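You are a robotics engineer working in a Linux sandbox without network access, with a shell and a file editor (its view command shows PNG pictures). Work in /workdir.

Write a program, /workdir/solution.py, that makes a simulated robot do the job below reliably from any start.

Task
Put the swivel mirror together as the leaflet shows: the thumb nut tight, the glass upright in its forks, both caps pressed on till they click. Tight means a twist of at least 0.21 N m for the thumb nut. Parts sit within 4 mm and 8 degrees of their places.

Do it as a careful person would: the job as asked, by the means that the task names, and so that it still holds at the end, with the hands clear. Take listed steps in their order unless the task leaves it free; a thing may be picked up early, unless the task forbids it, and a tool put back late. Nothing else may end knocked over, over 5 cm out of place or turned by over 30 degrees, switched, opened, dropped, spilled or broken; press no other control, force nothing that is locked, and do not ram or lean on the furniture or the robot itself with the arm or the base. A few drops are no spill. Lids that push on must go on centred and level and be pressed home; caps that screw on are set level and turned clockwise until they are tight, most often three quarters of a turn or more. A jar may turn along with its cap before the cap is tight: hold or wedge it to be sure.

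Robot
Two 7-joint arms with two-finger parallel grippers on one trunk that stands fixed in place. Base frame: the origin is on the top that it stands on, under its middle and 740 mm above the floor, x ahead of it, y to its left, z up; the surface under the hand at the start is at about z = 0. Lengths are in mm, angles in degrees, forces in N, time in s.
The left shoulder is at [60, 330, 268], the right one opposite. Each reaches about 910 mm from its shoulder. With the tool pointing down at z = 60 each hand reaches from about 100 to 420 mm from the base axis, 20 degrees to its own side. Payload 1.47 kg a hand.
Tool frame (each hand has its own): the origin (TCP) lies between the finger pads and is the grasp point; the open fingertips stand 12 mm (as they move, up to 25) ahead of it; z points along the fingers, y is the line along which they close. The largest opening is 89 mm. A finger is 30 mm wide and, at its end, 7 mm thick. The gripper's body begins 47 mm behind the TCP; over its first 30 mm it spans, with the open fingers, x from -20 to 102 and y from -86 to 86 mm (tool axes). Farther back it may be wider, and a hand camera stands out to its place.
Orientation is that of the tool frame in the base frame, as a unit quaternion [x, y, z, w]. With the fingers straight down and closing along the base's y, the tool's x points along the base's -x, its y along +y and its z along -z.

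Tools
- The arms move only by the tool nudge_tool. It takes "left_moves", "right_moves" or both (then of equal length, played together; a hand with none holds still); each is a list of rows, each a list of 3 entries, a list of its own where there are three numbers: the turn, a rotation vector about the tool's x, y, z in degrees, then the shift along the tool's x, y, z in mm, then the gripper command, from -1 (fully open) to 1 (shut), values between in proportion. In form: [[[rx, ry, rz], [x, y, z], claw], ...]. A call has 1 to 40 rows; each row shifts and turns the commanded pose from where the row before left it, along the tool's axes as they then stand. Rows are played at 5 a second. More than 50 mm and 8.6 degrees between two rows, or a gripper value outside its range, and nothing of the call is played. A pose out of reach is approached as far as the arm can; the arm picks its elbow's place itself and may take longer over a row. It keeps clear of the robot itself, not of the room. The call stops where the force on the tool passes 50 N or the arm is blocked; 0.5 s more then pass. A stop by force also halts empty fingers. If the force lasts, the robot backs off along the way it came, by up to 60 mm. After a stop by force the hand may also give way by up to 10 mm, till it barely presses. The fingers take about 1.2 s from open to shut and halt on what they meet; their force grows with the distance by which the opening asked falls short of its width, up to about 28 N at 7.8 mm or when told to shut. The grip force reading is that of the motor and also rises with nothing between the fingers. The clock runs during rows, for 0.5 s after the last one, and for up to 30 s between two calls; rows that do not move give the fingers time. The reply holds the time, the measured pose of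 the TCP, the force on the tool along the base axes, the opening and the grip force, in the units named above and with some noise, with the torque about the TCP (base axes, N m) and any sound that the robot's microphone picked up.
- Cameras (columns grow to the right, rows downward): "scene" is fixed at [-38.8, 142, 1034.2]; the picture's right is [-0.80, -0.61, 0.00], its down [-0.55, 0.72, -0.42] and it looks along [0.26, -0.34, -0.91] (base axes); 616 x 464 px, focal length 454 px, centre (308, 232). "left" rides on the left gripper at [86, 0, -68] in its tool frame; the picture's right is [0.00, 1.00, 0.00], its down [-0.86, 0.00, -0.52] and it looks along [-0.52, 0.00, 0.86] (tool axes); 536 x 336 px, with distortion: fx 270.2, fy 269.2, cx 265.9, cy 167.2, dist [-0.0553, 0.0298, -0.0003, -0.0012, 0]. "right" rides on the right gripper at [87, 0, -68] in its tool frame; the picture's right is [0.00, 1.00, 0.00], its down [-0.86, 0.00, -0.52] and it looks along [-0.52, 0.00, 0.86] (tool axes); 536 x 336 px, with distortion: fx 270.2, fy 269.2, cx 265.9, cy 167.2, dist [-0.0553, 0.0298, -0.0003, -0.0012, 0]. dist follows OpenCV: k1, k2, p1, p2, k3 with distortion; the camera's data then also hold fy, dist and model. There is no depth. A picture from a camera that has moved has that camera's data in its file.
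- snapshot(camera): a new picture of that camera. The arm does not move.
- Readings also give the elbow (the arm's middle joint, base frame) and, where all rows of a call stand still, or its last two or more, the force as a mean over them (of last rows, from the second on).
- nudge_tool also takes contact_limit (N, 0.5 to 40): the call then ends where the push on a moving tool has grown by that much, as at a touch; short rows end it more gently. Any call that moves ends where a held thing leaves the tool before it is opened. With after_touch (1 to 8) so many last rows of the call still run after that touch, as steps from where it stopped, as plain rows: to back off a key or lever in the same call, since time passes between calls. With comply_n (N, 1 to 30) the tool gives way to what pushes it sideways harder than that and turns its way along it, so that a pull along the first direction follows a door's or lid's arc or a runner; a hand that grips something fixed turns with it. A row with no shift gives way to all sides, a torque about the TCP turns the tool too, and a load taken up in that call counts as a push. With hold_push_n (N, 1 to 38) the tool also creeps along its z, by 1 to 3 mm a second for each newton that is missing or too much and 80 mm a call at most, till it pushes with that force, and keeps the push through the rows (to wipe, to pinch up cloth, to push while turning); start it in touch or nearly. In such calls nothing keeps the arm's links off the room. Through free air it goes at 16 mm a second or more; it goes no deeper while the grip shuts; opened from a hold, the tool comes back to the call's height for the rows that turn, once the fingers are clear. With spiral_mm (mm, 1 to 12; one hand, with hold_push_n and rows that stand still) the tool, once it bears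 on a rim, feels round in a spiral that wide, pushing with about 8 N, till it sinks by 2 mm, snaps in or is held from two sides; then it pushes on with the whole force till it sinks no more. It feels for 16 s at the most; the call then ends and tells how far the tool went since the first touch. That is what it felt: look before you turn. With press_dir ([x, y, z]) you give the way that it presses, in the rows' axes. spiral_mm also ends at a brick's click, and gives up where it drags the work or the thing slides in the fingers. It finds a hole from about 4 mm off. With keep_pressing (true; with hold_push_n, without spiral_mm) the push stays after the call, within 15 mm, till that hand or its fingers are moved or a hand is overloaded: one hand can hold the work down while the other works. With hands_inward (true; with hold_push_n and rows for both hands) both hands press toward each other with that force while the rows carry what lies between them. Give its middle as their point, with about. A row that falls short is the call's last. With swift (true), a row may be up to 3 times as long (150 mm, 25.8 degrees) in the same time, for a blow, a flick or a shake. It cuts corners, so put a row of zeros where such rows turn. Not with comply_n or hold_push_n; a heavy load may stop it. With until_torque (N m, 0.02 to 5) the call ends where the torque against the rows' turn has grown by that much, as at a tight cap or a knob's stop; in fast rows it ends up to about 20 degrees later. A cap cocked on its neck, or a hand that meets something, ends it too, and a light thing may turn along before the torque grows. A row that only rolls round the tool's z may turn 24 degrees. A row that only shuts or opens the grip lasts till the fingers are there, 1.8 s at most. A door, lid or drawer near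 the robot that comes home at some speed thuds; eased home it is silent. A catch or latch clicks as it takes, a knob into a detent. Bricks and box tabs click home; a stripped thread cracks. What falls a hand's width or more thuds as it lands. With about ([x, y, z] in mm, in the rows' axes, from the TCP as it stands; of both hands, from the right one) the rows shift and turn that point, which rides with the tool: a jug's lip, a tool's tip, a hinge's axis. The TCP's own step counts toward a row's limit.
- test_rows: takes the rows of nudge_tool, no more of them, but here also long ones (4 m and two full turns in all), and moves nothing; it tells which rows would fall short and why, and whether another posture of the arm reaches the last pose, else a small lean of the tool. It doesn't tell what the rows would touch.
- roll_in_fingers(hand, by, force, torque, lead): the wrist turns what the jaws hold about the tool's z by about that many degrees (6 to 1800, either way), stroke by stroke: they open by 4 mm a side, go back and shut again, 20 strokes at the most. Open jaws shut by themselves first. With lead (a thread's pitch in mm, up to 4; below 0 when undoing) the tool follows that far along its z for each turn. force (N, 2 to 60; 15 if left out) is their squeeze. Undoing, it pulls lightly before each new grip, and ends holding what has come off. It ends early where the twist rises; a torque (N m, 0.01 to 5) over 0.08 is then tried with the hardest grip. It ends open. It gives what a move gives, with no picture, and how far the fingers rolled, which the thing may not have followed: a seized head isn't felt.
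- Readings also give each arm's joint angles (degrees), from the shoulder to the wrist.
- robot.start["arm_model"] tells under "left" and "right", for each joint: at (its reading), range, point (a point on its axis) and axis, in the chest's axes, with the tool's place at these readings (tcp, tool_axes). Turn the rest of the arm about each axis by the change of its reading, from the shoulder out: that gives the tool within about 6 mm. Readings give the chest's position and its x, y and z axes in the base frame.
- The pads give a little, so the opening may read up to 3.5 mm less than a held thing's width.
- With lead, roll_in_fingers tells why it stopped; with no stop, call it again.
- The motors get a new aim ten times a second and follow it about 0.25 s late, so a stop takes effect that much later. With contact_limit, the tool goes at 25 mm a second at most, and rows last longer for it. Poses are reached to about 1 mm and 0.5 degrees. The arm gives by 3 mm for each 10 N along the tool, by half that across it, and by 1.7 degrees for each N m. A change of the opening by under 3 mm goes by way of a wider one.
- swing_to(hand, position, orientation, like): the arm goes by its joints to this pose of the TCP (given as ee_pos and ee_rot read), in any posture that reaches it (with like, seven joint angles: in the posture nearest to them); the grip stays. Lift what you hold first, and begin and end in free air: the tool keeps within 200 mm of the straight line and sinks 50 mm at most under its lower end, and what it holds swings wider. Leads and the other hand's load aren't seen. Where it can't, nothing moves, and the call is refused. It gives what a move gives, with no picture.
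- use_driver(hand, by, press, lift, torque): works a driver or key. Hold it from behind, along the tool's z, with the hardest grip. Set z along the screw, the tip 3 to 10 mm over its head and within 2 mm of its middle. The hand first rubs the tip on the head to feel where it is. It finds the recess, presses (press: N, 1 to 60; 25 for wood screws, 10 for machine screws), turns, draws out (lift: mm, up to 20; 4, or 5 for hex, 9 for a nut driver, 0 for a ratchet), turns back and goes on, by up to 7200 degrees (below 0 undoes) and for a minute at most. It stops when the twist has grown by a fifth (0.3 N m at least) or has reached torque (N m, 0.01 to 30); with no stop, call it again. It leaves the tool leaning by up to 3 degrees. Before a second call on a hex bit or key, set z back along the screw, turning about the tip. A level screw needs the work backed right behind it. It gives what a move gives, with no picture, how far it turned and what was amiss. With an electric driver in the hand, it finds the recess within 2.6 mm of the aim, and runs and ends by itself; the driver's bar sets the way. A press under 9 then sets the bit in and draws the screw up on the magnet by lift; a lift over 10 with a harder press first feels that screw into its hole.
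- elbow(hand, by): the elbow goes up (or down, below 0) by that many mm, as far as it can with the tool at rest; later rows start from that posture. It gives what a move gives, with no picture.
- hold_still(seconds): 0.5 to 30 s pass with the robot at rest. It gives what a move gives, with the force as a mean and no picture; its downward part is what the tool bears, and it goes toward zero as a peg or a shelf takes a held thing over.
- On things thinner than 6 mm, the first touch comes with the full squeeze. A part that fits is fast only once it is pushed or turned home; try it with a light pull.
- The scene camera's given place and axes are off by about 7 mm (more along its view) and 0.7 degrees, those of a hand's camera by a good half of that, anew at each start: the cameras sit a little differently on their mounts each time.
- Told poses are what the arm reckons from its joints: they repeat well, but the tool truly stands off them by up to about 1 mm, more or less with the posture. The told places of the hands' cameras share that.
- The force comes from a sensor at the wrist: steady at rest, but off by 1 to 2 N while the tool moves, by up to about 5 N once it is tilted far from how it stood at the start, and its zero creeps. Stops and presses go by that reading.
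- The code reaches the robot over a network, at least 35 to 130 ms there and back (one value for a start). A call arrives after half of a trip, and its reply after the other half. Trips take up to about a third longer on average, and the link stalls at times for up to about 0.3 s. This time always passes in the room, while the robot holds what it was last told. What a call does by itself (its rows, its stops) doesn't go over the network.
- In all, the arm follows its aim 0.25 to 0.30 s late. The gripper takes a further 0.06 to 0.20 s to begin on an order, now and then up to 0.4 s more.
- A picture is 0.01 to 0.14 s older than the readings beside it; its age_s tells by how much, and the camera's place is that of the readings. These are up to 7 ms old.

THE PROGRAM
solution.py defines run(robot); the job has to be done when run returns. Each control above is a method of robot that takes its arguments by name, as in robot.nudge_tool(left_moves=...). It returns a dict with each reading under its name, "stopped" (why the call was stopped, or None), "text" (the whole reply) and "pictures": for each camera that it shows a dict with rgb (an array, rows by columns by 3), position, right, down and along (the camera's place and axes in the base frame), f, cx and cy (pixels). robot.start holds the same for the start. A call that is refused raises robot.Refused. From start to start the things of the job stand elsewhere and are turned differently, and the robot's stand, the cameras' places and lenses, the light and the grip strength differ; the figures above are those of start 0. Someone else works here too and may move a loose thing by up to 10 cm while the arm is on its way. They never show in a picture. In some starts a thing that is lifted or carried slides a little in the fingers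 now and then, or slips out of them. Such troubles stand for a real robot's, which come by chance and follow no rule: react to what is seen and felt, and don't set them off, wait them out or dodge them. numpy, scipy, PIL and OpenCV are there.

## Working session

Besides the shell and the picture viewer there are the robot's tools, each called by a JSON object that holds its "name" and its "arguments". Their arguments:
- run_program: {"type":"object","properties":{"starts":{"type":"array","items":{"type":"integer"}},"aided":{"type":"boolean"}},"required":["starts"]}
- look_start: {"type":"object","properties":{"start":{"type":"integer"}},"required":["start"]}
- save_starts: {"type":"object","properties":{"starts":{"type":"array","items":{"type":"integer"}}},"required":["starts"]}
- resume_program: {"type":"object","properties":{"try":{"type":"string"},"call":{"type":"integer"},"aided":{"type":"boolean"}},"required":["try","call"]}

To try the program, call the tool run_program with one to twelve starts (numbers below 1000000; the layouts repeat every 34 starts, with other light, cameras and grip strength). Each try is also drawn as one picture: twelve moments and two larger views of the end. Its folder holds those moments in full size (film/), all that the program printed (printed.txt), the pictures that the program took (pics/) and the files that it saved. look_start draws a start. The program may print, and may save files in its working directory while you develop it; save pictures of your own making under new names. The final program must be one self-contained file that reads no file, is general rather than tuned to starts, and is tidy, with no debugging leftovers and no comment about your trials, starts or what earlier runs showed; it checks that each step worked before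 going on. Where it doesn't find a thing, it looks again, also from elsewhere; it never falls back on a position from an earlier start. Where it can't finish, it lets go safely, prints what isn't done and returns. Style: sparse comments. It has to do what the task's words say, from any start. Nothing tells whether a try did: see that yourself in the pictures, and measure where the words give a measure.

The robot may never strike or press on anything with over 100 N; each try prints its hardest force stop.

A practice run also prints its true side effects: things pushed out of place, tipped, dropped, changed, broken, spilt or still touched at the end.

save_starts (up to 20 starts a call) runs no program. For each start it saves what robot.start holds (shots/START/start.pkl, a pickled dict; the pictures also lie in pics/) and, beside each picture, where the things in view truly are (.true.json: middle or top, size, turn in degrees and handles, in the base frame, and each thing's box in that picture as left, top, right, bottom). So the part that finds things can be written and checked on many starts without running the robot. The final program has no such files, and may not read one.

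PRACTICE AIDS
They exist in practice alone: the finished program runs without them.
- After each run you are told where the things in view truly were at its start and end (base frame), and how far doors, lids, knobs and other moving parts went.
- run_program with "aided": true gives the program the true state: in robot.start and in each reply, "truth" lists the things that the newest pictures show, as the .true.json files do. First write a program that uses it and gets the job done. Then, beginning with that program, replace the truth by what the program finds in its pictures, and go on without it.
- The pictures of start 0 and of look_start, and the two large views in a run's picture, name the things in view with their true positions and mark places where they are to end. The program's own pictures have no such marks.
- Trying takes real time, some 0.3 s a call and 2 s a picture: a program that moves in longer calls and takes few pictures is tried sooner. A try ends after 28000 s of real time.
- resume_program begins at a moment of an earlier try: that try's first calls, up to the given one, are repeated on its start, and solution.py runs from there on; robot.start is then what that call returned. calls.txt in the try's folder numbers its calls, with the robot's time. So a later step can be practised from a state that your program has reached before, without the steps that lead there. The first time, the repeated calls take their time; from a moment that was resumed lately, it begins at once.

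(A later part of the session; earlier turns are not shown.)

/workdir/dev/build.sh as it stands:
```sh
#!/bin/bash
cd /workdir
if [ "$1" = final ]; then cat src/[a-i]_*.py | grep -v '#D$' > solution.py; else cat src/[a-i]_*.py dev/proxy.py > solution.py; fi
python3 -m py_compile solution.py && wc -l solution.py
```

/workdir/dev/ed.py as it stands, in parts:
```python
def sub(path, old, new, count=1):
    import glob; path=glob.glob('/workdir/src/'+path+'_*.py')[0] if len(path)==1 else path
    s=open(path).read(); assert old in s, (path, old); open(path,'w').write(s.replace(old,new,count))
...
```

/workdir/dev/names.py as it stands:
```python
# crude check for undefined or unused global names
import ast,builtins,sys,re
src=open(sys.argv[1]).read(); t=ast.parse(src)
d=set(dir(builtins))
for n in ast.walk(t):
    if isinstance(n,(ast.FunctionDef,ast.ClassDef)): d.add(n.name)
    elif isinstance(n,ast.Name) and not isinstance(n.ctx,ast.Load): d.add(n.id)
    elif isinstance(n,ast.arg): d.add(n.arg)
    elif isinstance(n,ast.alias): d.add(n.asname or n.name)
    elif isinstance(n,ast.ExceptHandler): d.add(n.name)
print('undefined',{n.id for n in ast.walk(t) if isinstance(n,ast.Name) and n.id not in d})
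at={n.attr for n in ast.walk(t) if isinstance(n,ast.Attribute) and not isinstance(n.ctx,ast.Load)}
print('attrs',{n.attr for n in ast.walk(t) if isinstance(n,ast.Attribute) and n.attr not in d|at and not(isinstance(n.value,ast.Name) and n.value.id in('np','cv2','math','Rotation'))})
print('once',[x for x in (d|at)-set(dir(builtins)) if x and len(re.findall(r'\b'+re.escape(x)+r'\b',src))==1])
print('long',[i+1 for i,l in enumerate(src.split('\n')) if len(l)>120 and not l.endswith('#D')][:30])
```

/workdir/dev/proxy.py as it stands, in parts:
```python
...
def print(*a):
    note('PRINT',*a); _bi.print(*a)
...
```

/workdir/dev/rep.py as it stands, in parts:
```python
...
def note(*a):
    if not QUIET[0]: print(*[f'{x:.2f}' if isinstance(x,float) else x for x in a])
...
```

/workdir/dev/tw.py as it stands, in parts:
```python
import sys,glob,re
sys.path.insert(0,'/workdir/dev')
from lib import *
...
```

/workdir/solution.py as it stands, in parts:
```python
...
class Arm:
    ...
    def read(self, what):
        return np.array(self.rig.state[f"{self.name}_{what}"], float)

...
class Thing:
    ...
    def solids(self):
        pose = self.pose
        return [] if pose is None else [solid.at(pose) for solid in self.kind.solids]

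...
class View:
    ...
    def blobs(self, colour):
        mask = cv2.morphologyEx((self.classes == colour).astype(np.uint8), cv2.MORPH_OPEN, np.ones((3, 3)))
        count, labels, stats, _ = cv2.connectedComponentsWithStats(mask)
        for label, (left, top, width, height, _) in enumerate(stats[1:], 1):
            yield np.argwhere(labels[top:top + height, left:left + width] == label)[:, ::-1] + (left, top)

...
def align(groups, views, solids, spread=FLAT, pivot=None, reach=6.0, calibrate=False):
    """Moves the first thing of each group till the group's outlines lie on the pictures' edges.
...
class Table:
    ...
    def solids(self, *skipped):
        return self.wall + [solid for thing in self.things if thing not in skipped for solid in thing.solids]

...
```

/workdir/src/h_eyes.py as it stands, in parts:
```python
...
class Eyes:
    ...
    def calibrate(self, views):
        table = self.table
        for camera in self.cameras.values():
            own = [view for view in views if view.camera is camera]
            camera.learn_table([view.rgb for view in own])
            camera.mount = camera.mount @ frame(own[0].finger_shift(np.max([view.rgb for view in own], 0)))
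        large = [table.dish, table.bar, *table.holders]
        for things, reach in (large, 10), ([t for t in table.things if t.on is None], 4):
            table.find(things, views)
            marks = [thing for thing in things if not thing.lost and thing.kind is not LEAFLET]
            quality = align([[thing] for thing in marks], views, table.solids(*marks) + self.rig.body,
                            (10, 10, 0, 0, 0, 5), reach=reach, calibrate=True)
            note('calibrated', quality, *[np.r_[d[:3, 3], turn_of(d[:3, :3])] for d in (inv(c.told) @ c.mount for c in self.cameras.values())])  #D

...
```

```bash
cd /workdir && sed -n 1600,2140p solution.py
```

```text
                    cost += sum(max(0, 5 - norm((view.pose - old.pose)[:3, 3]) / 40) for old in earlier)
                    cost += np.abs(posture - arm.posture).max() / 80 + 8 * bool(arm.load)
                    options.append((cost, arm, posture))
        for _, arm, posture in sorted(options, key=lambda option: option[0])[:5]:
            with suppress(NoWay):
                arm.travel(posture, solids)
                return [self.look(arm)]
        return []

    def viewpoints(self, target, tilts, distances):
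        eye = self.cameras[self.rig.arms[0]].mount
        return [frame(target, aim(yaw, tilt)) @ frame(-carry(eye, (0, -0.15 * far, far)))
                for yaw, tilt, far in product(range(0, 360, 30), tilts, distances)]

    def inspect(self, thing, earlier):
        """Takes a close, slanted picture of the thing from a new side."""
        points = carry(thing.pose, thing.kind.corners) + Z
        near = 215 + norm(np.ptp(points, axis=0)) / 2
        goals = self.viewpoints(points.mean(0), (-18, 0, 55), (near, near + 70))
        return self.peer(self.rig.arms, goals, points, np.ones(len(points)), earlier)

    def seek(self, thing):
        """Searches outward from where the thing was, till two close pictures agree on it."""
        table, views, close = self.table, self.clues.pop(thing, []), []
        if views:
            table.find_again(thing, views)
        points = np.array(list(product(range(-100, 901, 30), range(-810, 811, 30), [20.0])))
        points = points[clearance(points[:, None], 0, table.solids(*table.pile(thing)) + self.rig.body) > 0]
        former = X * 300 if thing.pose is None else thing.pose[:3, 3]
        weights = 1 / (1 + (norm(points - former) / 150) ** 3)
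        for _ in range(22):
            new = [] if thing.lost else self.inspect(thing, close)
            close = close[-1:] + new if new else []
            if not new:
                target = points[weights.argmax()]
                new = self.peer(self.rig.arms, self.viewpoints(target, (0, 25, 50), (320, 430)), points, weights, views)
                weights[norm(points - target) < 120] *= 0.5
            for view in new:
                views.append(view)
                weights[view.classes_at(points) == TABLE] *= 0.15
                table.find_again(thing, views[-3:])
            if not thing.lost and sum(view.sees(thing.pose[None, :3, 3])[0] for view in close) == 2:
                if table.bar.on and not table.foot.lost and norm((thing.pose - table.foot.pose)[:3, 3]) < 160:
                    self.find_bar(views[-3:])
                thing.leeway += 0.15 * (norm(thing.pose[:3, 3] - former) < 6)
                return
        thing.lost = True

    def fit(self, thing, views, spread=FLAT, **options):
        table = self.table
        pile, glass = table.pile(thing), table.glass
        others = table.solids(*pile) + self.rig.body
        if glass.on is table.bar and thing is not glass:
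            # In its forks the glass swivels: it tells little about the rest and may hide more of it.
            pile = [member for member in pile if member is not glass]
            others.append(drum(61, -20, 20).at(glass.solids[0].pose))
        if thing.on is None:
            thing.pose = raised(thing.pose, thing.level - thing.pose[2, 3])
        quality = align([pile], views, others, spread, **options)
        return quality

    def track(self, thing, views):
        """Refits a thing that may have been nudged."""
        before, found = thing.pose, []
        yaws = (-6, 0, 6) if self.table.bar.root is thing or not thing.kind.is_round else (0,)
        nudges = [(0, 0, 0, 3), (0, 0, 0, 10)] + [(x, y, yaw, 6) for x, y in [(0, 0), *hoop(8, 6)] for yaw in yaws]
        for x, y, yaw, reach in nudges:
            if len(found) < 2 or max(quality for quality, _ in found) < 0.75:
                thing.pose = frame(before[:3, 3] + (x, y, 0), turn(Z * yaw) @ before[:3, :3])
                found.append((self.fit(thing, views, reach=reach) - 0.05 * (len(found) > 1), thing.pose))
        thing.pose = best_of(found)
        return max(quality for quality, _ in found)

    def bare_share(self, thing, views):
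        """How much of the thing's place in the pictures shows the table instead."""
        table = self.table
        thing = table.dish if table.dish.on is thing else thing
        body = thing.solids[0]
        middle = body.pose[:3, 3]
        points = np.vstack([middle + (body.corners - middle) * share for share in (0.3, 0.5, 0.7)])
        others = table.solids(thing) + self.rig.body
        classes = np.concatenate([view.classes_at(points[view.sees(points, others)]) for view in views])
        return (classes == TABLE).sum() / max(len(classes), len(points) / 2)

    def measure(self, thing, views):
        """Refines where the thing's pile stands, and notes which things have left their places."""
        root, before = thing.root, thing.root.pose
        for other in self.table.things:
            if other.on is None and other.pose is not None and other.kind is not LEAFLET:
                if norm((other.pose - before)[:3, 3]) < 250 and self.bare_share(other, views) > 0.8 + other.leeway:
                    other.lost = True
        evidence = self.track(root, views) - self.bare_share(root, views) / 2
        if evidence + root.leeway < (0.75 if root.kind.colour == PINK else 0.45):
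            root.pose, root.lost = before, True
            if root in self.table.parts:
                self.clues[root] = views[-1:]
        for other in self.table.things:
            if other.lost and other.pose is not None:
                raise Trouble(f"the {other.name} is not where it was")

    def find_bar(self, views):
        """Finds how the bar is turned on the rod, unless it still is as it was."""
        bar, found = self.table.bar, []
        points = [(side * x, y, 16) for side in (-1, 1) for x in range(22, 86, 7) for y in (-8.5, 8.5)]
        coarse = self.table.best_turn(bar, bar.pose, Z, points, views)
        for bar.pose in bar.pose, coarse, coarse @ spin(Z * -8), coarse @ spin(Z * 8):
            found.append((self.fit(bar, views, (0, 0, 0, 0, 0, 5)) - 0.05 * bool(found), bar.pose))
        bar.pose = best_of(found)

    def measure_seat(self, arm, seat):
        """Looks at how the part sits in the hand and at its seat, past the part if need be; gives the seat's pose."""
        views, base = [self.look(arm)], seat.base
        self.follow_slide(arm, views[0])
        if base is None:
            return seat.pose
        points = np.vstack([solid.corners for thing in self.table.pile(base) for solid in thing.solids])
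        posture, goals = arm.posture, []
        if base.kind is POST:
            axis = frame(seat.pose[:3, 3])
            goals = [raised(axis, 40) @ spin(Z * yaw) @ inv(axis) @ arm.pose for yaw in (-120, -70, 70, 120)]
        elif views[0].sees(points).mean() < 0.15:
            goals = [frame((x, y, z)) @ arm.pose for x, y in hoop(70, 8) + hoop(125, 12) for z in (10, 60)]
        if goals:
            views += self.peer([arm], goals, points + Z, np.ones(len(points)))
        self.measure(base, views)
        if goals:
            arm.travel(posture, self.table.solids(), seat.lift(arm.load.kind))
        with supposing([base]):
            if base.kind is BAR:
                self.fit(base, views, (1, 1, 0, 0, 0, 2), reach=3)
            elif base.kind is POST:
                self.fit(base, views, (2, 2, 0, 1, 1, 2), pivot=raised(base.pose, POST_LENGTH))
                # The camera's errors cancel in the picture that shows both the cap and the post.
                self.fit(base, views[:1], (0.5, 0.5, 0, 0, 0, 0), reach=2)
            return seat.pose

    def gauge(self, arm, view, pose, spread, reach, pivot=None):
        """How well and where the picture shows the held part, in the tool frame."""
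        view = View(view.camera, view.tool, view.opening, view.rgb)
        held = Thing(arm.load.kind, local=view.tool @ pose)
        pivot = pad_pose(view.opening) if pivot is None else pivot
        quality = align([[held]], [view], [], spread, view.tool @ pivot, reach)
        return quality, inv(view.tool) @ held.pose

    def note_grip(self, arm):
        """Measures the gripped part while it still stands, so that its height is known."""
        view = self.look(arm)
        arm.load_pose = self.gauge(arm, view, arm.load_pose, SIDEWAYS, 5)[1]
        arm.first_seen = self.gauge(arm, view, arm.load_pose, SLIDE, 4)[1]
        arm.load_bias = inv(arm.load_pose) @ arm.first_seen

    def follow_slide(self, arm, view):
        """Notes how far the held part has sunk, tipped or rolled between the pads."""
        kind, pads = arm.load.kind, pad_pose(view.opening)
        found = [(self.gauge(arm, view, arm.load_pose @ arm.load_bias, SIDEWAYS, 4)[0] + 0.08, arm.load_pose)]
        for sunk, tipped in product(np.arange(0, max(kind.height - kind.low - 5, 16), 3), (0, -10, 10)):
            guess = frame(-sunk * view.tool[2, :3]) @ pads @ spin(Y * tipped) @ inv(pads) @ arm.first_seen
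            quality, pose = self.gauge(arm, view, guess, SLIDE, 6)
            found.append((quality - sunk / 300 - abs(tipped) / 100, pose @ inv(arm.load_bias)))
        arm.load_pose = self.gauge(arm, view, best_of(found), SIDEWAYS, 4)[1]
        if kind is POST:
            quality, pose = self.gauge(arm, view, arm.load_pose, ROLL, 4, arm.load_pose @ frame(Z * 75))
            rolled = heading((inv(arm.load_pose) @ pose)[:3, 0])
            if quality > 0.78 and abs(rolled) > 3:
                arm.load_pose = arm.load_pose @ spin(Z * rolled)

    def confirm(self, arm, part):
        """Whether the part shows in its place, from here or from elsewhere."""
        views = [self.look(arm)]
        for _ in range(3):
            if self.shows_seated(part, views[-1:]):
                return True
            views += self.inspect(part, views)
        return self.shows_seated(part, views)

    def shows_seated(self, part, views):
        self.track(part.root, views)
        if part.kind is GLASS:
            return self.fit_glass(views) > 0.5
        with supposing([part]):
            seat = part.pose
            quality = self.fit(part, views, (1, 1, 1, 1, 1, 1), reach=4)
            return quality > 0.5 and norm((part.pose - seat)[:3, 3]) < 4

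    def fit_glass(self, views):
        """Follows how the glass has swivelled in its forks."""
        glass, found = self.table.glass, []
        pins = glass.pose @ frame(Z * 60)
        rim = [(x, y, 60 + z) for x, z in hoop(59, 48) for y in (-4, 4)]
        starts = [pins @ spin(X * angle) @ frame(Z * -60) for angle in (0, -9, 9)]
        for glass.pose in *starts, self.table.best_turn(glass, pins, X, rim, views):
            self.fit(glass, views, (0, 0, 0, 5, 0, 0), pivot=pins)
            found.append((self.fit(glass, views, (0.5, 0.5, 0, 5, 0, 0), pivot=pins), glass.pose))
        glass.pose = best_of(found)
        return max(quality for quality, _ in found)

    def glass_tilt(self, arm):
        """By how many degrees the glass leans, about the bar's length."""
        glass, views = self.table.glass, [self.look(arm)]
        self.measure(glass, views)
        if self.fit_glass(views) < 0.45:
            raise Trouble("the glass doesn't show in its forks")
        return wrap(turn_of(glass.local[:3, :3])[0], 180)


# ---------------------------------------------------------------- the job

NUT_SEAT = 112.0
SNUG, TIGHT = 0.12, 0.21        # N m: the nut has met the bar; it is tight
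SUNK = 10.0                     # a part this near its seat has passed the mouth
UPRIGHT = 4.0


class Job:
    def __init__(self, robot):
        self.rig = Rig(robot)
        self.table = Table(self.rig.body)
        self.eyes, self.planner = Eyes(self.rig, self.table), Planner(self.rig, self.table)
        self.origin = self.goal = None      # where the held part comes from and is to go
        self.misses = 0                     # how often it has failed to go in
        self.steps = [("find the parts", self.eyes.survey)]
        for part in self.table.parts:
            self.steps.append((f"fit the {part.name}", partial(self.fit, part)))
            if part.kind is NUT:
                self.steps.append(("tighten the thumb nut", self.tighten))
            if part.kind is GLASS:
                self.steps.append(("set the glass upright", self.straighten))
        self.steps.append(("see that the glass is still upright", self.straighten))

    def run(self):
        while self.steps and self.persist(self.steps[0][1]):
            self.steps.pop(0)
        self.persist(self.withdraw)
        if self.steps:
            print("Not done: " + "; ".join(name for name, _ in self.steps))
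        else:
            print("The mirror is put together.")

    def persist(self, step):
        for arm in self.rig.arms:
            arm.shunned.clear()
        patience = 12
        while patience > 0:
            try:
                for arm in self.rig.arms:
                    arm.back_out()
                step()
                return True
            except Trouble as trouble:
                print(trouble)
                patience -= trouble.weight
        return False

    def locate(self, *needed):
        for thing in self.table.things:
            if thing.lost and (thing in needed or thing.pose is not None):
                self.eyes.seek(thing)
            if thing.lost and thing in needed:
                raise Missing(f"the {thing.name} is nowhere to be seen")
            if thing.lost:
                thing.pose = None

    def fit(self, last):
        """Brings the parts up to the last one to their places."""
        due = self.table.parts[:self.table.parts.index(last) + 1]
        if last.lost and not last.kind.stands:
            self.look_in_seats(last)
        for _ in range(10):
            self.locate(self.table.foot, *(part.root for part in due))
            arm = next((arm for arm in self.rig.arms if arm.load), None)
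            if arm is None:
                part = next((part for part in due if not self.has_arrived(part)), None)
                if part is None:
                    return
                arm = self.take(*self.planner.next_move(part))
            # A part that doesn't go in is put down and gripped anew.
            self.deliver(arm, [self.goal] if self.misses < 3 else [])
        raise Trouble(f"the {last.name} hasn't got to its place")

    def take(self, part, plan):
        if plan.pick is None:
            part.root.lost = True
            raise Trouble(f"the {part.name} can't be brought to its place")
        self.goal, self.misses = plan.seat, 0
        self.pick(part, plan.pick)
        return plan.pick.arm

    def look_in_seats(self, part):
        """A part that can't stand by itself may have dropped into its old place or its new one."""
        near = part.pose[:3, 3]
        for seat in (self.origin, self.goal):
            part.on, part.local, part.lost = seat.base, seat.local, False
            views = self.eyes.inspect(part, [])
            if views and self.eyes.shows_seated(part, views + self.eyes.inspect(part, views)):
                return
        part.lose(near)

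    def has_arrived(self, part):
        """A part that was lost may turn out to be in its place."""
        for seat in self.planner.seats(part) if part.on is None else ():
            if norm((part.pose - seat.pose)[:3, 3]) < 3.5 and lean(part.pose[:3, 2]) < 8:
                part.on, part.pose = seat.base, frame(seat.pose[:3, 3], turn(Z * heading(part.pose[:3, 0])))
        return part.root is self.table.foot

    def reach_for(self, part, reach):
        """Brings the open fingers round the part, looking at it on the way down."""
        arm = reach.arm
        arm.open_to(reach.opening)
        arm.travel(reach.posture, self.table.solids(), PICK_LIFT)
        views = [self.eyes.look(arm)]
        self.eyes.measure(part, views)
        arm.way_out = arm.pose[2, 3], reach.opening
        leeway = 4, 4, max(4, 0.3 * (part.kind.height - part.kind.low) * part.pose[2, 2])
        for height in (25, 0):
            goal = raised(part.pose @ reach.grip, height)
            if arm.line(goal, 5, contact_limit=5)["stopped"] or not arm.is_at(goal, leeway):
                arm.shunned.append(reach.posture)
                raise Trouble(f"the fingers didn't get round the {part.name}")
            if height:
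                self.eyes.measure(part, views + [self.eyes.look(arm)])

    def grip(self, part, reach):
        arm = reach.arm
        arm.open_to(0)
        if abs(arm.opening - grip_width(part.kind, reach.grip)) > 4.5:
            arm.shunned.append(reach.posture)
            raise Trouble(f"the fingers shut to {arm.opening:.0f} mm, which is not the {part.name}'s width")

    def pick(self, part, reach):
        arm = reach.arm
        self.reach_for(part, reach)
        self.grip(part, reach)
        # The fingers centre and square the part, but only along the line on which they close.
        held = inv(arm.pose) @ part.pose
        pitch = turn_of(held[:3, :3] @ reach.grip[:3, :3]) * Y
        held[1, 3] = inv(reach.grip)[1, 3]
        arm.load, arm.load_pose = part, frame(held[:3, 3], turn(pitch) @ reach.grip[:3, :3].T)
        self.origin = Seat(part.on, part.local, part.on.kind.height - part.local[2, 3] if part.on else 0, not part.on)
        part.on, part.local, part.level = None, None, 0.0
        self.eyes.note_grip(arm)
        arm.back_out()

    def deliver(self, arm, seats):
        """Puts the held part in one of the seats, or else down somewhere, and lets go."""
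        part = arm.load
        spots = self.planner.spots(part, arm.pose[:3, 3]) if part.kind.stands else []
        for seat in *seats, *spots, self.origin:
            reach = self.planner.delivery(arm, seat)
            if np.isfinite(reach.cost):
                break
        else:
            raise NoWay(f"there is no place in reach for the {part.name}")
        arm.travel(reach.posture, self.table.solids(), seat.lift(part.kind))
        facing = reach.grip @ arm.load_pose
        place = self.eyes.measure_seat(arm, seat) @ facing
        arm.way_out = arm.pose[2, 3], reach.opening
        arm.shunned.append(reach.posture)
        if seat.base is None:
            arm.ease(raised(place, 14), [0])
            self.lower(arm, place, 0, 3)
        else:
            self.misses += 1
            {CAP: self.press_on, NUT: self.start_nut}.get(part.kind, self.slide_in)(arm, place, seat.depth)
        arm.shunned.pop()
        arm.load, part.on, part.local = None, seat.base, seat.local
        if seat.base and part.kind is NUT:
            part.local = raised(seat.local, -THREAD_PITCH)
        if seat.loose or self.misses and seat.base is None:
            part.lose(place[:3, 3])
            arm.rise(1.5)
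            arm.open_to(reach.opening)
            arm.line(arm.aimed @ frame(Z * -15), 3)
        arm.back_out()
        if seat.base and not self.eyes.confirm(arm, part):
            part.lose(place[:3, 3])
            raise Trouble(f"the {part.name} doesn't show in its place")

    def lower(self, arm, place, depth, force=4.0):
        """Lowers the part till it bears on something, slowly at the mouth and the end; tells how far is left."""
        for end, step in ((max(depth - 16, -3), 1.2), (10, 5), (-8, 1.2)):
            way = arm.above(place) - end
            if way > 4 and arm.rise(-way, step, contact_limit=force)["stopped"]:
                break
        return arm.above(place)

    def slide_in(self, arm, place, depth):
        if arm.load.kind is POST:
            # After a miss: it may have rolled between the pads.
            place = place @ spin(Z * (0, 3.5, -3.5)[(self.misses - 1) % 3])
        if not arm.ease(raised(place, depth + 8)):
            # The part hangs lower than it looked.
            place = raised(place, arm.above(place) - depth)
        stuck_at = np.inf
        while arm.above(place) > SUNK and SUNK < self.lower(arm, place, depth) < stuck_at - 2:
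            stuck_at = arm.above(place)
            arm.push(4, 3, spiral_mm=2.5 if self.misses % 2 else 4)
        if arm.above(place) > SUNK:
            raise Trouble(f"the {arm.load.name} doesn't go in")
        if arm.above(place) < -6.5 or arm.load.kind is DISH and not arm.resists(arm.pose[:3, 1]):
            raise Trouble(f"the {arm.load.name} went down beside its place")

    def peck(self, arm, place, depth):
        """Tries spots round the place; yields whenever the part has sunk past the mouth."""
        for x, y in [(0, 0), *hoop(0.9, 6), *hoop(1.7, 10)]:
            if not arm.ease(raised(place, depth + 3) @ frame((x, y, 0)), (12, 7, 3, 0)):
                raise Trouble(f"the {arm.load.name} touched something above its place")
            if self.lower(arm, place, depth, 3) < depth - 2.2:
                yield
            arm.rise(depth + 6 - arm.above(place), 4)

    def press_on(self, arm, place, depth):
        clicks = self.rig.clicks
        for _ in self.peck(arm, place, depth):
            for force in (5, 8, 11, 15):
                if self.rig.clicks == clicks:
                    arm.push(force, 5)
            if self.rig.clicks > clicks:
                return
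        raise Trouble("the cap didn't click")

    def stroke(self, arm, end):
        """Turns the nut clockwise up to that roll, following its thread; tells whether it met resistance."""
        count = max(1, int((end - arm.roll) / 15))
        rows = [(Z * 15, Z * THREAD_PITCH * 15 / 360)] * count
        return bool(arm.play(rows, until_torque=SNUG, comply_n=1.5)["stopped"])

    def wind_back(self, arm, by):
        count = max(1, math.ceil(by / 23))
        arm.play([(Z * -by / count, Z * 0)] * count)

    def start_nut(self, arm, place, depth):
        """Sets the nut on the rod and turns it till the thread holds it."""
        solids = self.table.solids(*self.table.pile(self.table.foot))
        low, high = arm.roll_range(solids + [solid.at(frame(Z * 45)) for solid in solids])
        self.wind_back(arm, arm.roll - low)
        place = frame(place[:3, 3], turn(Z * heading((arm.pose @ arm.load_pose)[:3, 0])))
        for _ in self.peck(arm, place, depth):
            self.stroke(arm, high)
            if arm.resists(Z):
                return
            break
        raise Trouble("the thumb nut didn't take the thread")

    def tighten(self):
        table, nut = self.table, self.table.nut
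        self.locate(table.foot)
        grips = [raised(grip_pose(NUT, yaw, 0), 2.5) for yaw in NUT.yaws]
        options = [reach for arm in self.rig.arms for reach in self.planner.picks(arm, nut, grips)]
        reach = min(options, key=lambda r: r.cost + np.abs(r.posture - r.arm.posture).max() / 60)
        if not np.isfinite(reach.cost):
            raise NoWay("the thumb nut is out of reach")
        arm, reach.opening = reach.arm, NUT.width + 13
        self.reach_for(nut, reach)
        low, high = arm.roll_range(table.solids(*table.pile(table.foot)))
        self.wind_back(arm, arm.roll - low)
        snug, margin = False, 0.14
        while nut.local[2, 3] > NUT_SEAT - 4:
            idle, start = arm.read("wrist_torque")[2], heading(arm.pose[:3, 0])
            self.grip(nut, reach)
            if snug:
                if self.twist(arm, idle + TIGHT + margin):
                    break
                # A weak grip slips round the nut before the whole margin is reached.
                margin = max(margin - 0.04, 0.06)
            snug = self.stroke(arm, high)
            turned = (start - heading(arm.pose[:3, 0]) + 10) % 360 - 10
            nut.local = raised(nut.local, -THREAD_PITCH * turned / 360)
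            centre = arm.pose[:2, 3]
            arm.open_to(reach.opening)
            # The nut has eight flats.
            flats = (arm.roll - low + 5) // 45
            self.wind_back(arm, 45 * (min(flats, 1) if snug else flats))
            arm.line(frame((*centre, (nut.pose @ reach.grip)[2, 3]), aim(heading(arm.aimed[:3, 0]))))
        else:
            raise Trouble("the thumb nut doesn't get tight")
        nut.local = frame(Z * NUT_SEAT)
        arm.back_out()
        self.eyes.find_bar([self.eyes.look(arm)])
        if not self.eyes.confirm(arm, nut):
            raise Trouble("the thumb nut doesn't show down on the bar")

    def twist(self, arm, torque):
        """Turns on, bearing down so that the foot stays put; tells whether the wrist felt that torque."""
        arm.push(8, 5)
        wanted = np.clip(torque - arm.read("wrist_torque")[2], 0.15, 0.5)
        reply = arm.play([(Z * 1.5, Z * 0)] * 30, hold_push_n=8, until_torque=float(wanted))
        return bool(reply["stopped"])

    def straighten(self):
        """Looks at the glass and, if it leans, pinches it upright."""
        glass = self.table.glass
        self.locate(self.table.foot)
        upright = self.planner.seats(glass)[0]
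        grips = [grip_pose(GLASS, yaw, tilt) for tilt in (0, 15, 30, 42) for yaw in GLASS.yaws]
        reach = cheapest([r for arm in self.rig.arms for r in self.planner.places(arm, glass, upright, grips)])
        if not np.isfinite(reach.cost):
            raise NoWay("the glass is out of reach")
        arm = reach.arm
        arm.travel(reach.posture, self.table.solids(), PICK_LIFT)
        arm.open_to(70)
        for attempt in range(5):
            self.rig.settle(3)
            tilt = self.eyes.glass_tilt(arm)
            if abs(tilt) < UPRIGHT:
                return
            arm.way_out = arm.pose[2, 3], 70
            if arm.line(upright.pose @ reach.grip, 5, contact_limit=4)["stopped"]:
                raise Trouble("the fingers met the glass")
            for opening in (*range(62, 20, -8), 0):
                arm.open_to(opening)
            # Its pins roll to one side of their slots; tipping it the other way makes them slip to the middle.
            pins, pinch = raised(upright.pose, 60), arm.aimed
            for angle in np.array([0.5, 1, 0.5, 0]) * (4, 3, 5)[attempt % 3] * -np.sign(tilt):
                arm.line(pins @ spin(X * angle) @ inv(pins) @ pinch)
            # It comes to rest between barely open fingers.
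            arm.open_to(GLASS.width + 3.5)
            self.rig.settle(1)
            arm.back_out()
        raise Trouble("the glass doesn't stay upright")

    def withdraw(self):
        """Puts back what a hand still holds, and lifts the hands clear."""
        for arm in self.rig.arms:
            if arm.load is not None:
                self.deliver(arm, [self.origin] if self.misses < 6 else self.planner.spots(arm.load, arm.pose[:3, 3]))
            goal, reached = arm.chain.solve(raised(arm.pose, 60), arm.posture)
            if reached[0] and arm.pose[2, 3] < 340:
                with suppress(NoWay):
                    arm.travel(goal[0], self.table.solids())


def run(robot):
    Job(robot).run()
```

```bash
cd /workdir && grep -n "#D$" src/*.py | cut -c1-220
```

```text
src/c_move.py:309:            note('  make way', self.name, index, rests[index].round(), gaps[index], aside is not None, gaps.max()) if index or gaps[0] < 50 else 0  #D
src/f_table.py:236:                note('found', thing.name, value, 'next', max([v for v, p, k, _ in found if (k is kind) != (norm((p - pose)[:3, 3]) < 20)] or [0]), pose[:3, 3], heading(pose[:3, 0]))  #D
src/f_table.py:252:            note('found again', thing.name, thing.solids[0].pose[:3, 3], *[f'{v:.2f}/{lean(p[:3, 2]):.0f}' for v, p in sorted(found, key=lambda m: -m[0])[:6]])  #D
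src/g_plan.py:262:        note('bar yaws', np.array(totals))  #D
src/h_eyes.py:25:        keep(self, arm, axes)  #D
src/h_eyes.py:46:        note("wall", *[(round(heading(w.pose[:3, 0])), round(w.pose[:3, 3] @ w.pose[:3, 0] - 300)) for w in table.wall], len(table.spots))  #D
src/h_eyes.py:60:            note('calibrated', quality, *[np.r_[d[:3, 3], turn_of(d[:3, :3])] for d in (inv(c.told) @ c.mount for c in self.cameras.values())])  #D
src/h_eyes.py:128:        before = thing.pose  #D
src/h_eyes.py:130:        thing.on and note('  fit', thing.name, 'q', quality, 'at', thing.pose[:3, 3], heading(thing.pose[:3, 0]), 'moved', (thing.pose - before)[:3, 3], turn_of(thing.pose[:3, :3] @ before[:3, :3].T))  
src/h_eyes.py:143:        note('  track', thing.name, *[q for q, _ in found[:2]], max(q for q, _ in found), 'at', thing.pose[:3, 3], heading(thing.pose[:3, 0]), 'moved', (thing.pose - before)[:3, 3], heading((inv(before)
src/h_eyes.py:189:        note('  seat seen', views[0].sees(points).mean())  #D
src/h_eyes.py:233:        before = arm.load_pose  #D
src/h_eyes.py:238:            note('  rolled', rolled, quality)  #D
src/h_eyes.py:241:        note('  slide', arm.load.name, 'q', found[0][0], max(q for q, _ in found), (arm.load_pose - before)[:3, 3], turn_of(arm.load_pose[:3, :3] @ before[:3, :3].T)[1])  #D
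src/i_job.py:27:            note('DONE', self.steps[0][0])  #D
src/i_job.py:80:        note('PLAN', part.name, plan.pick.arm.name, plan.cost, 'tilt', math.degrees(math.asin((part.pose @ plan.pick.grip)[2, 0])), 'seat', plan.seat.pose[:3, 3], 'lean', lean(part.pose[:3, 2]), lean(plan
src/i_job.py:153:        note('  goal', place[:3, 3])  #D
src/i_job.py:182:        note('  lowered', (arm.pose @ arm.load_pose - place)[:3, 3])  #D
src/i_job.py:192:            note('  early touch', place[:3, 3])  #D
src/i_job.py:197:        note('  seated', (arm.pose @ arm.load_pose - place)[:3, 3])  #D
src/i_job.py:269:            note('  stroke', turned, snug, nut.local[2, 3])  #D
src/i_job.py:278:        note('  nut ends at', nut.local[2, 3])  #D
src/i_job.py:307:            note('  glass tilt', tilt)  #D
```

```bash
cd /workdir && cat dev/proxy.py; cat dev/ed.py; cat dev/tr.sh; python3 -m pyflakes solution.py 2>&1 | head; ls runs | tail -15
```

```text
# ---- development logging
import pickle as _pk, time as _tm, traceback as _tb, builtins as _bi, sys as _sys
_LOG=[]; _OUT=open('trace.txt','w'); _T0=_tm.time()
def note(*a):
    _OUT.write(' '.join(np.array2string(x,precision=2,suppress_small=True,max_line_width=200) if isinstance(x,np.ndarray) else f'{x:.2f}' if isinstance(x,float) else str(x) for x in a)+'\n'); _OUT.flush()
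def print(*a):
    note('PRINT',*a); _bi.print(*a)
class _Proxy:
    def __init__(s,r): s._r=r; s.start=r.start; s.Refused=r.Refused; s._n=0; s._last=r.start; s._h='left'
    def __getattr__(s,name):
        def f(**kw):
            s._n+=1
            st=[x.name for x in _tb.extract_stack() if x.name not in('f','call','play','run','<module>','settle','main') and x.name[0]!='_'][-4:]
            try: o=getattr(s._r,name)(**kw)
            except s._r.Refused as e:
                note(f'#{s._n}',name,'REFUSED',e,kw if name=='swing_to' else ''); raise
            if name=='snapshot':
                c=kw['camera']; p=dict(o['pictures'][c]); p['png']=cv2.imencode('.png',p.pop('rgb'))[1]
                _LOG.append(dict(tag=f'#{s._n} '+'/'.join(st[-3:-1]),cam=c,pic=p,read={k:v for k,v in s._last.items() if k not in('pictures','text','truth')},truth=o.get('truth')))
                note(f'#{s._n}','SNAP',len(_LOG),c,'/'.join(st))
            elif name=='test_rows': note(f'#{s._n}','test',o['text'])
            else:
                s._last=o; h=s._h=kw.get('hand') or ('left' if 'left_moves' in kw else 'right' if 'right_moves' in kw else s._h)
                ex=[l for l in o['text'].split('\n') if not l.startswith(('left_','right_','chest','time')) and 'joints allow' not in l]
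                op={k:v for k,v in kw.items() if k not in('hand','left_moves','right_moves','position','orientation','like','seconds')}
                if name=='swing_to': op='dq %.0f q %s'%(np.abs(np.array(kw['like'])-o[h+'_joint angles']).max(),np.round(o[h+'_joint angles']).astype(int).tolist())
                elif 'press_dir' in op: op['press_dir']='..'
                if 'about' in op: op['about']='..'
                note(f'#{s._n}','%.0f/%.0f'%(o['time'],_tm.time()-_T0),name[:5],h[0],'/'.join(st[-3:]),op or '',o[h+'_ee_pos'],'F',o[h+'_force'],'T',o[h+'_wrist_torque'],'op',o[h+'_opening'],o[h+'_finger_force'],('STOP '+o['stopped'].replace('stopped in ','').replace('the force on the tool changed by as much as was asked','touch').split('; the commanded')[0]) if o['stopped'] else '',*[l for l in ex if not o['stopped'] or o['stopped'] not in l])
            return o
        return f
_run=run
def run(robot):
    try: _run(_Proxy(robot))
    except Exception: note(_tb.format_exc()); _bi.print('CRASH',_tb.format_exc()[-600:])
    finally:
        _pk.dump(_LOG,open('log.pkl','wb')); _pk.dump(dict(robot.start),open('start.pkl','wb')); note('real',_tm.time()-_T0); _OUT.close()
def keep(eyes,arm,axes):
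    tb=eyes.table; c=eyes.cameras[arm]
    _LOG[-1]['st']=dict(tool=frame(arm.pose[:3,3],axes),mount=c.mount,told=c.told,tcol=c.table,load=arm.load and tb.things.index(arm.load),load_pose=arm.load_pose,things=[(t.on and tb.things.index(t.on),t.local,t.lost) for t in tb.things])
def sub(path, old, new, count=1):
    import glob; path=glob.glob('/workdir/src/'+path+'_*.py')[0] if len(path)==1 else path
    s=open(path).read(); assert old in s, (path, old); open(path,'w').write(s.replace(old,new,count))
def between(path, a, b, new):
    import glob; path=glob.glob('/workdir/src/'+path+'_*.py')[0] if len(path)==1 else path
    s=open(path).read(); i=s.index(a); k=s.index(b,i) if b else len(s); open(path,'w').write(s[:i]+new+s[k:])
#!/bin/bash
# usage: tr.sh RUN [width]
grep -v -e "hold_ " runs/$1/trace.txt | sed "s/\.0\([],]\)/\1/g; s/, /,/g; s/'//g; s/contact_limit/cl/; s/ T \[[^]]*,\([^],]*\)\]/ Tz \1/; s/  */ /g; s/nudge //; s/\[ /[/g; s/-0\. /0 /g; s/\. / /g; s/ (\(left\|right\) hand)//; s/\(op [0-9.]*\) [0-9.]*/\1/" | cut -c1-${2:-170}
python3.13: No module named pyflakes
029_start241
029_start244
030_start19
031_start221
031_start222
031_start224
031_start225
031_start226
031_start227
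031_start228
031_start229
031_start230
031_start231
031_start232
031_start257
```

```bash
cd /workdir && python3 - <<'E'
import sys; sys.path.insert(0,'/workdir/dev')
from ed import sub
import re
p='/workdir/src/h_eyes.py'
s=open(p).read()
s=s.replace("""            quality = align([[thing] for thing in marks], views, table.solids(*marks) + self.rig.body,
                            (10, 10, 0, 0, 0, 5), reach=reach, calibrate=True)""","""            align([[thing] for thing in marks], views, table.solids(*marks) + self.rig.body, (10, 10, 0, 0, 0, 5),
                  reach=reach, calibrate=True)""")
s=s.replace("note('calibrated', quality, ","note('calibrated', ")
i=s.index("        before = thing.pose  #D\n"); k=s.index("        return quality\n",i)
s=s[:i]+"        return align([pile], views, others, spread, **options)\n"+s[k+len("        return quality\n"):]
open(p,'w').write(s)
sub('e','count, labels, stats, _ = cv2.connectedComponentsWithStats(mask)','_, labels, stats, _ = cv2.connectedComponentsWithStats(mask)')
E
dev/build.sh final; python3 dev/names.py solution.py
cat > dev/unused.py <<'E'
import ast,sys
t=ast.parse(open('solution.py').read())
for f in ast.walk(t):
    if isinstance(f,ast.FunctionDef):
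        st={n.id for n in ast.walk(f) if isinstance(n,ast.Name) and isinstance(n.ctx,ast.Store)}|{a.arg for a in f.args.args}
        ld={n.id for n in ast.walk(f) if isinstance(n,ast.Name) and isinstance(n.ctx,ast.Load)}
        u=st-ld-{'_','self'}
        if u: print(f.name,f.lineno,u)
E
python3 dev/unused.py
```

```text
2131 solution.py
undefined set()
attrs {'search', 'transpose', 'Refused', 'append', 'join', 'mean', 'astype', 'tolist', 'svd', 'get', 'argmax', 'insert', 'snapshot', 'add', 'argmin', 'setter', 'as_rotvec', 'eigh', 'as_quat', 'T', 'reshape', 'fromkeys', 'reduce', 'as_matrix', 'pop'}
once []
long []
```

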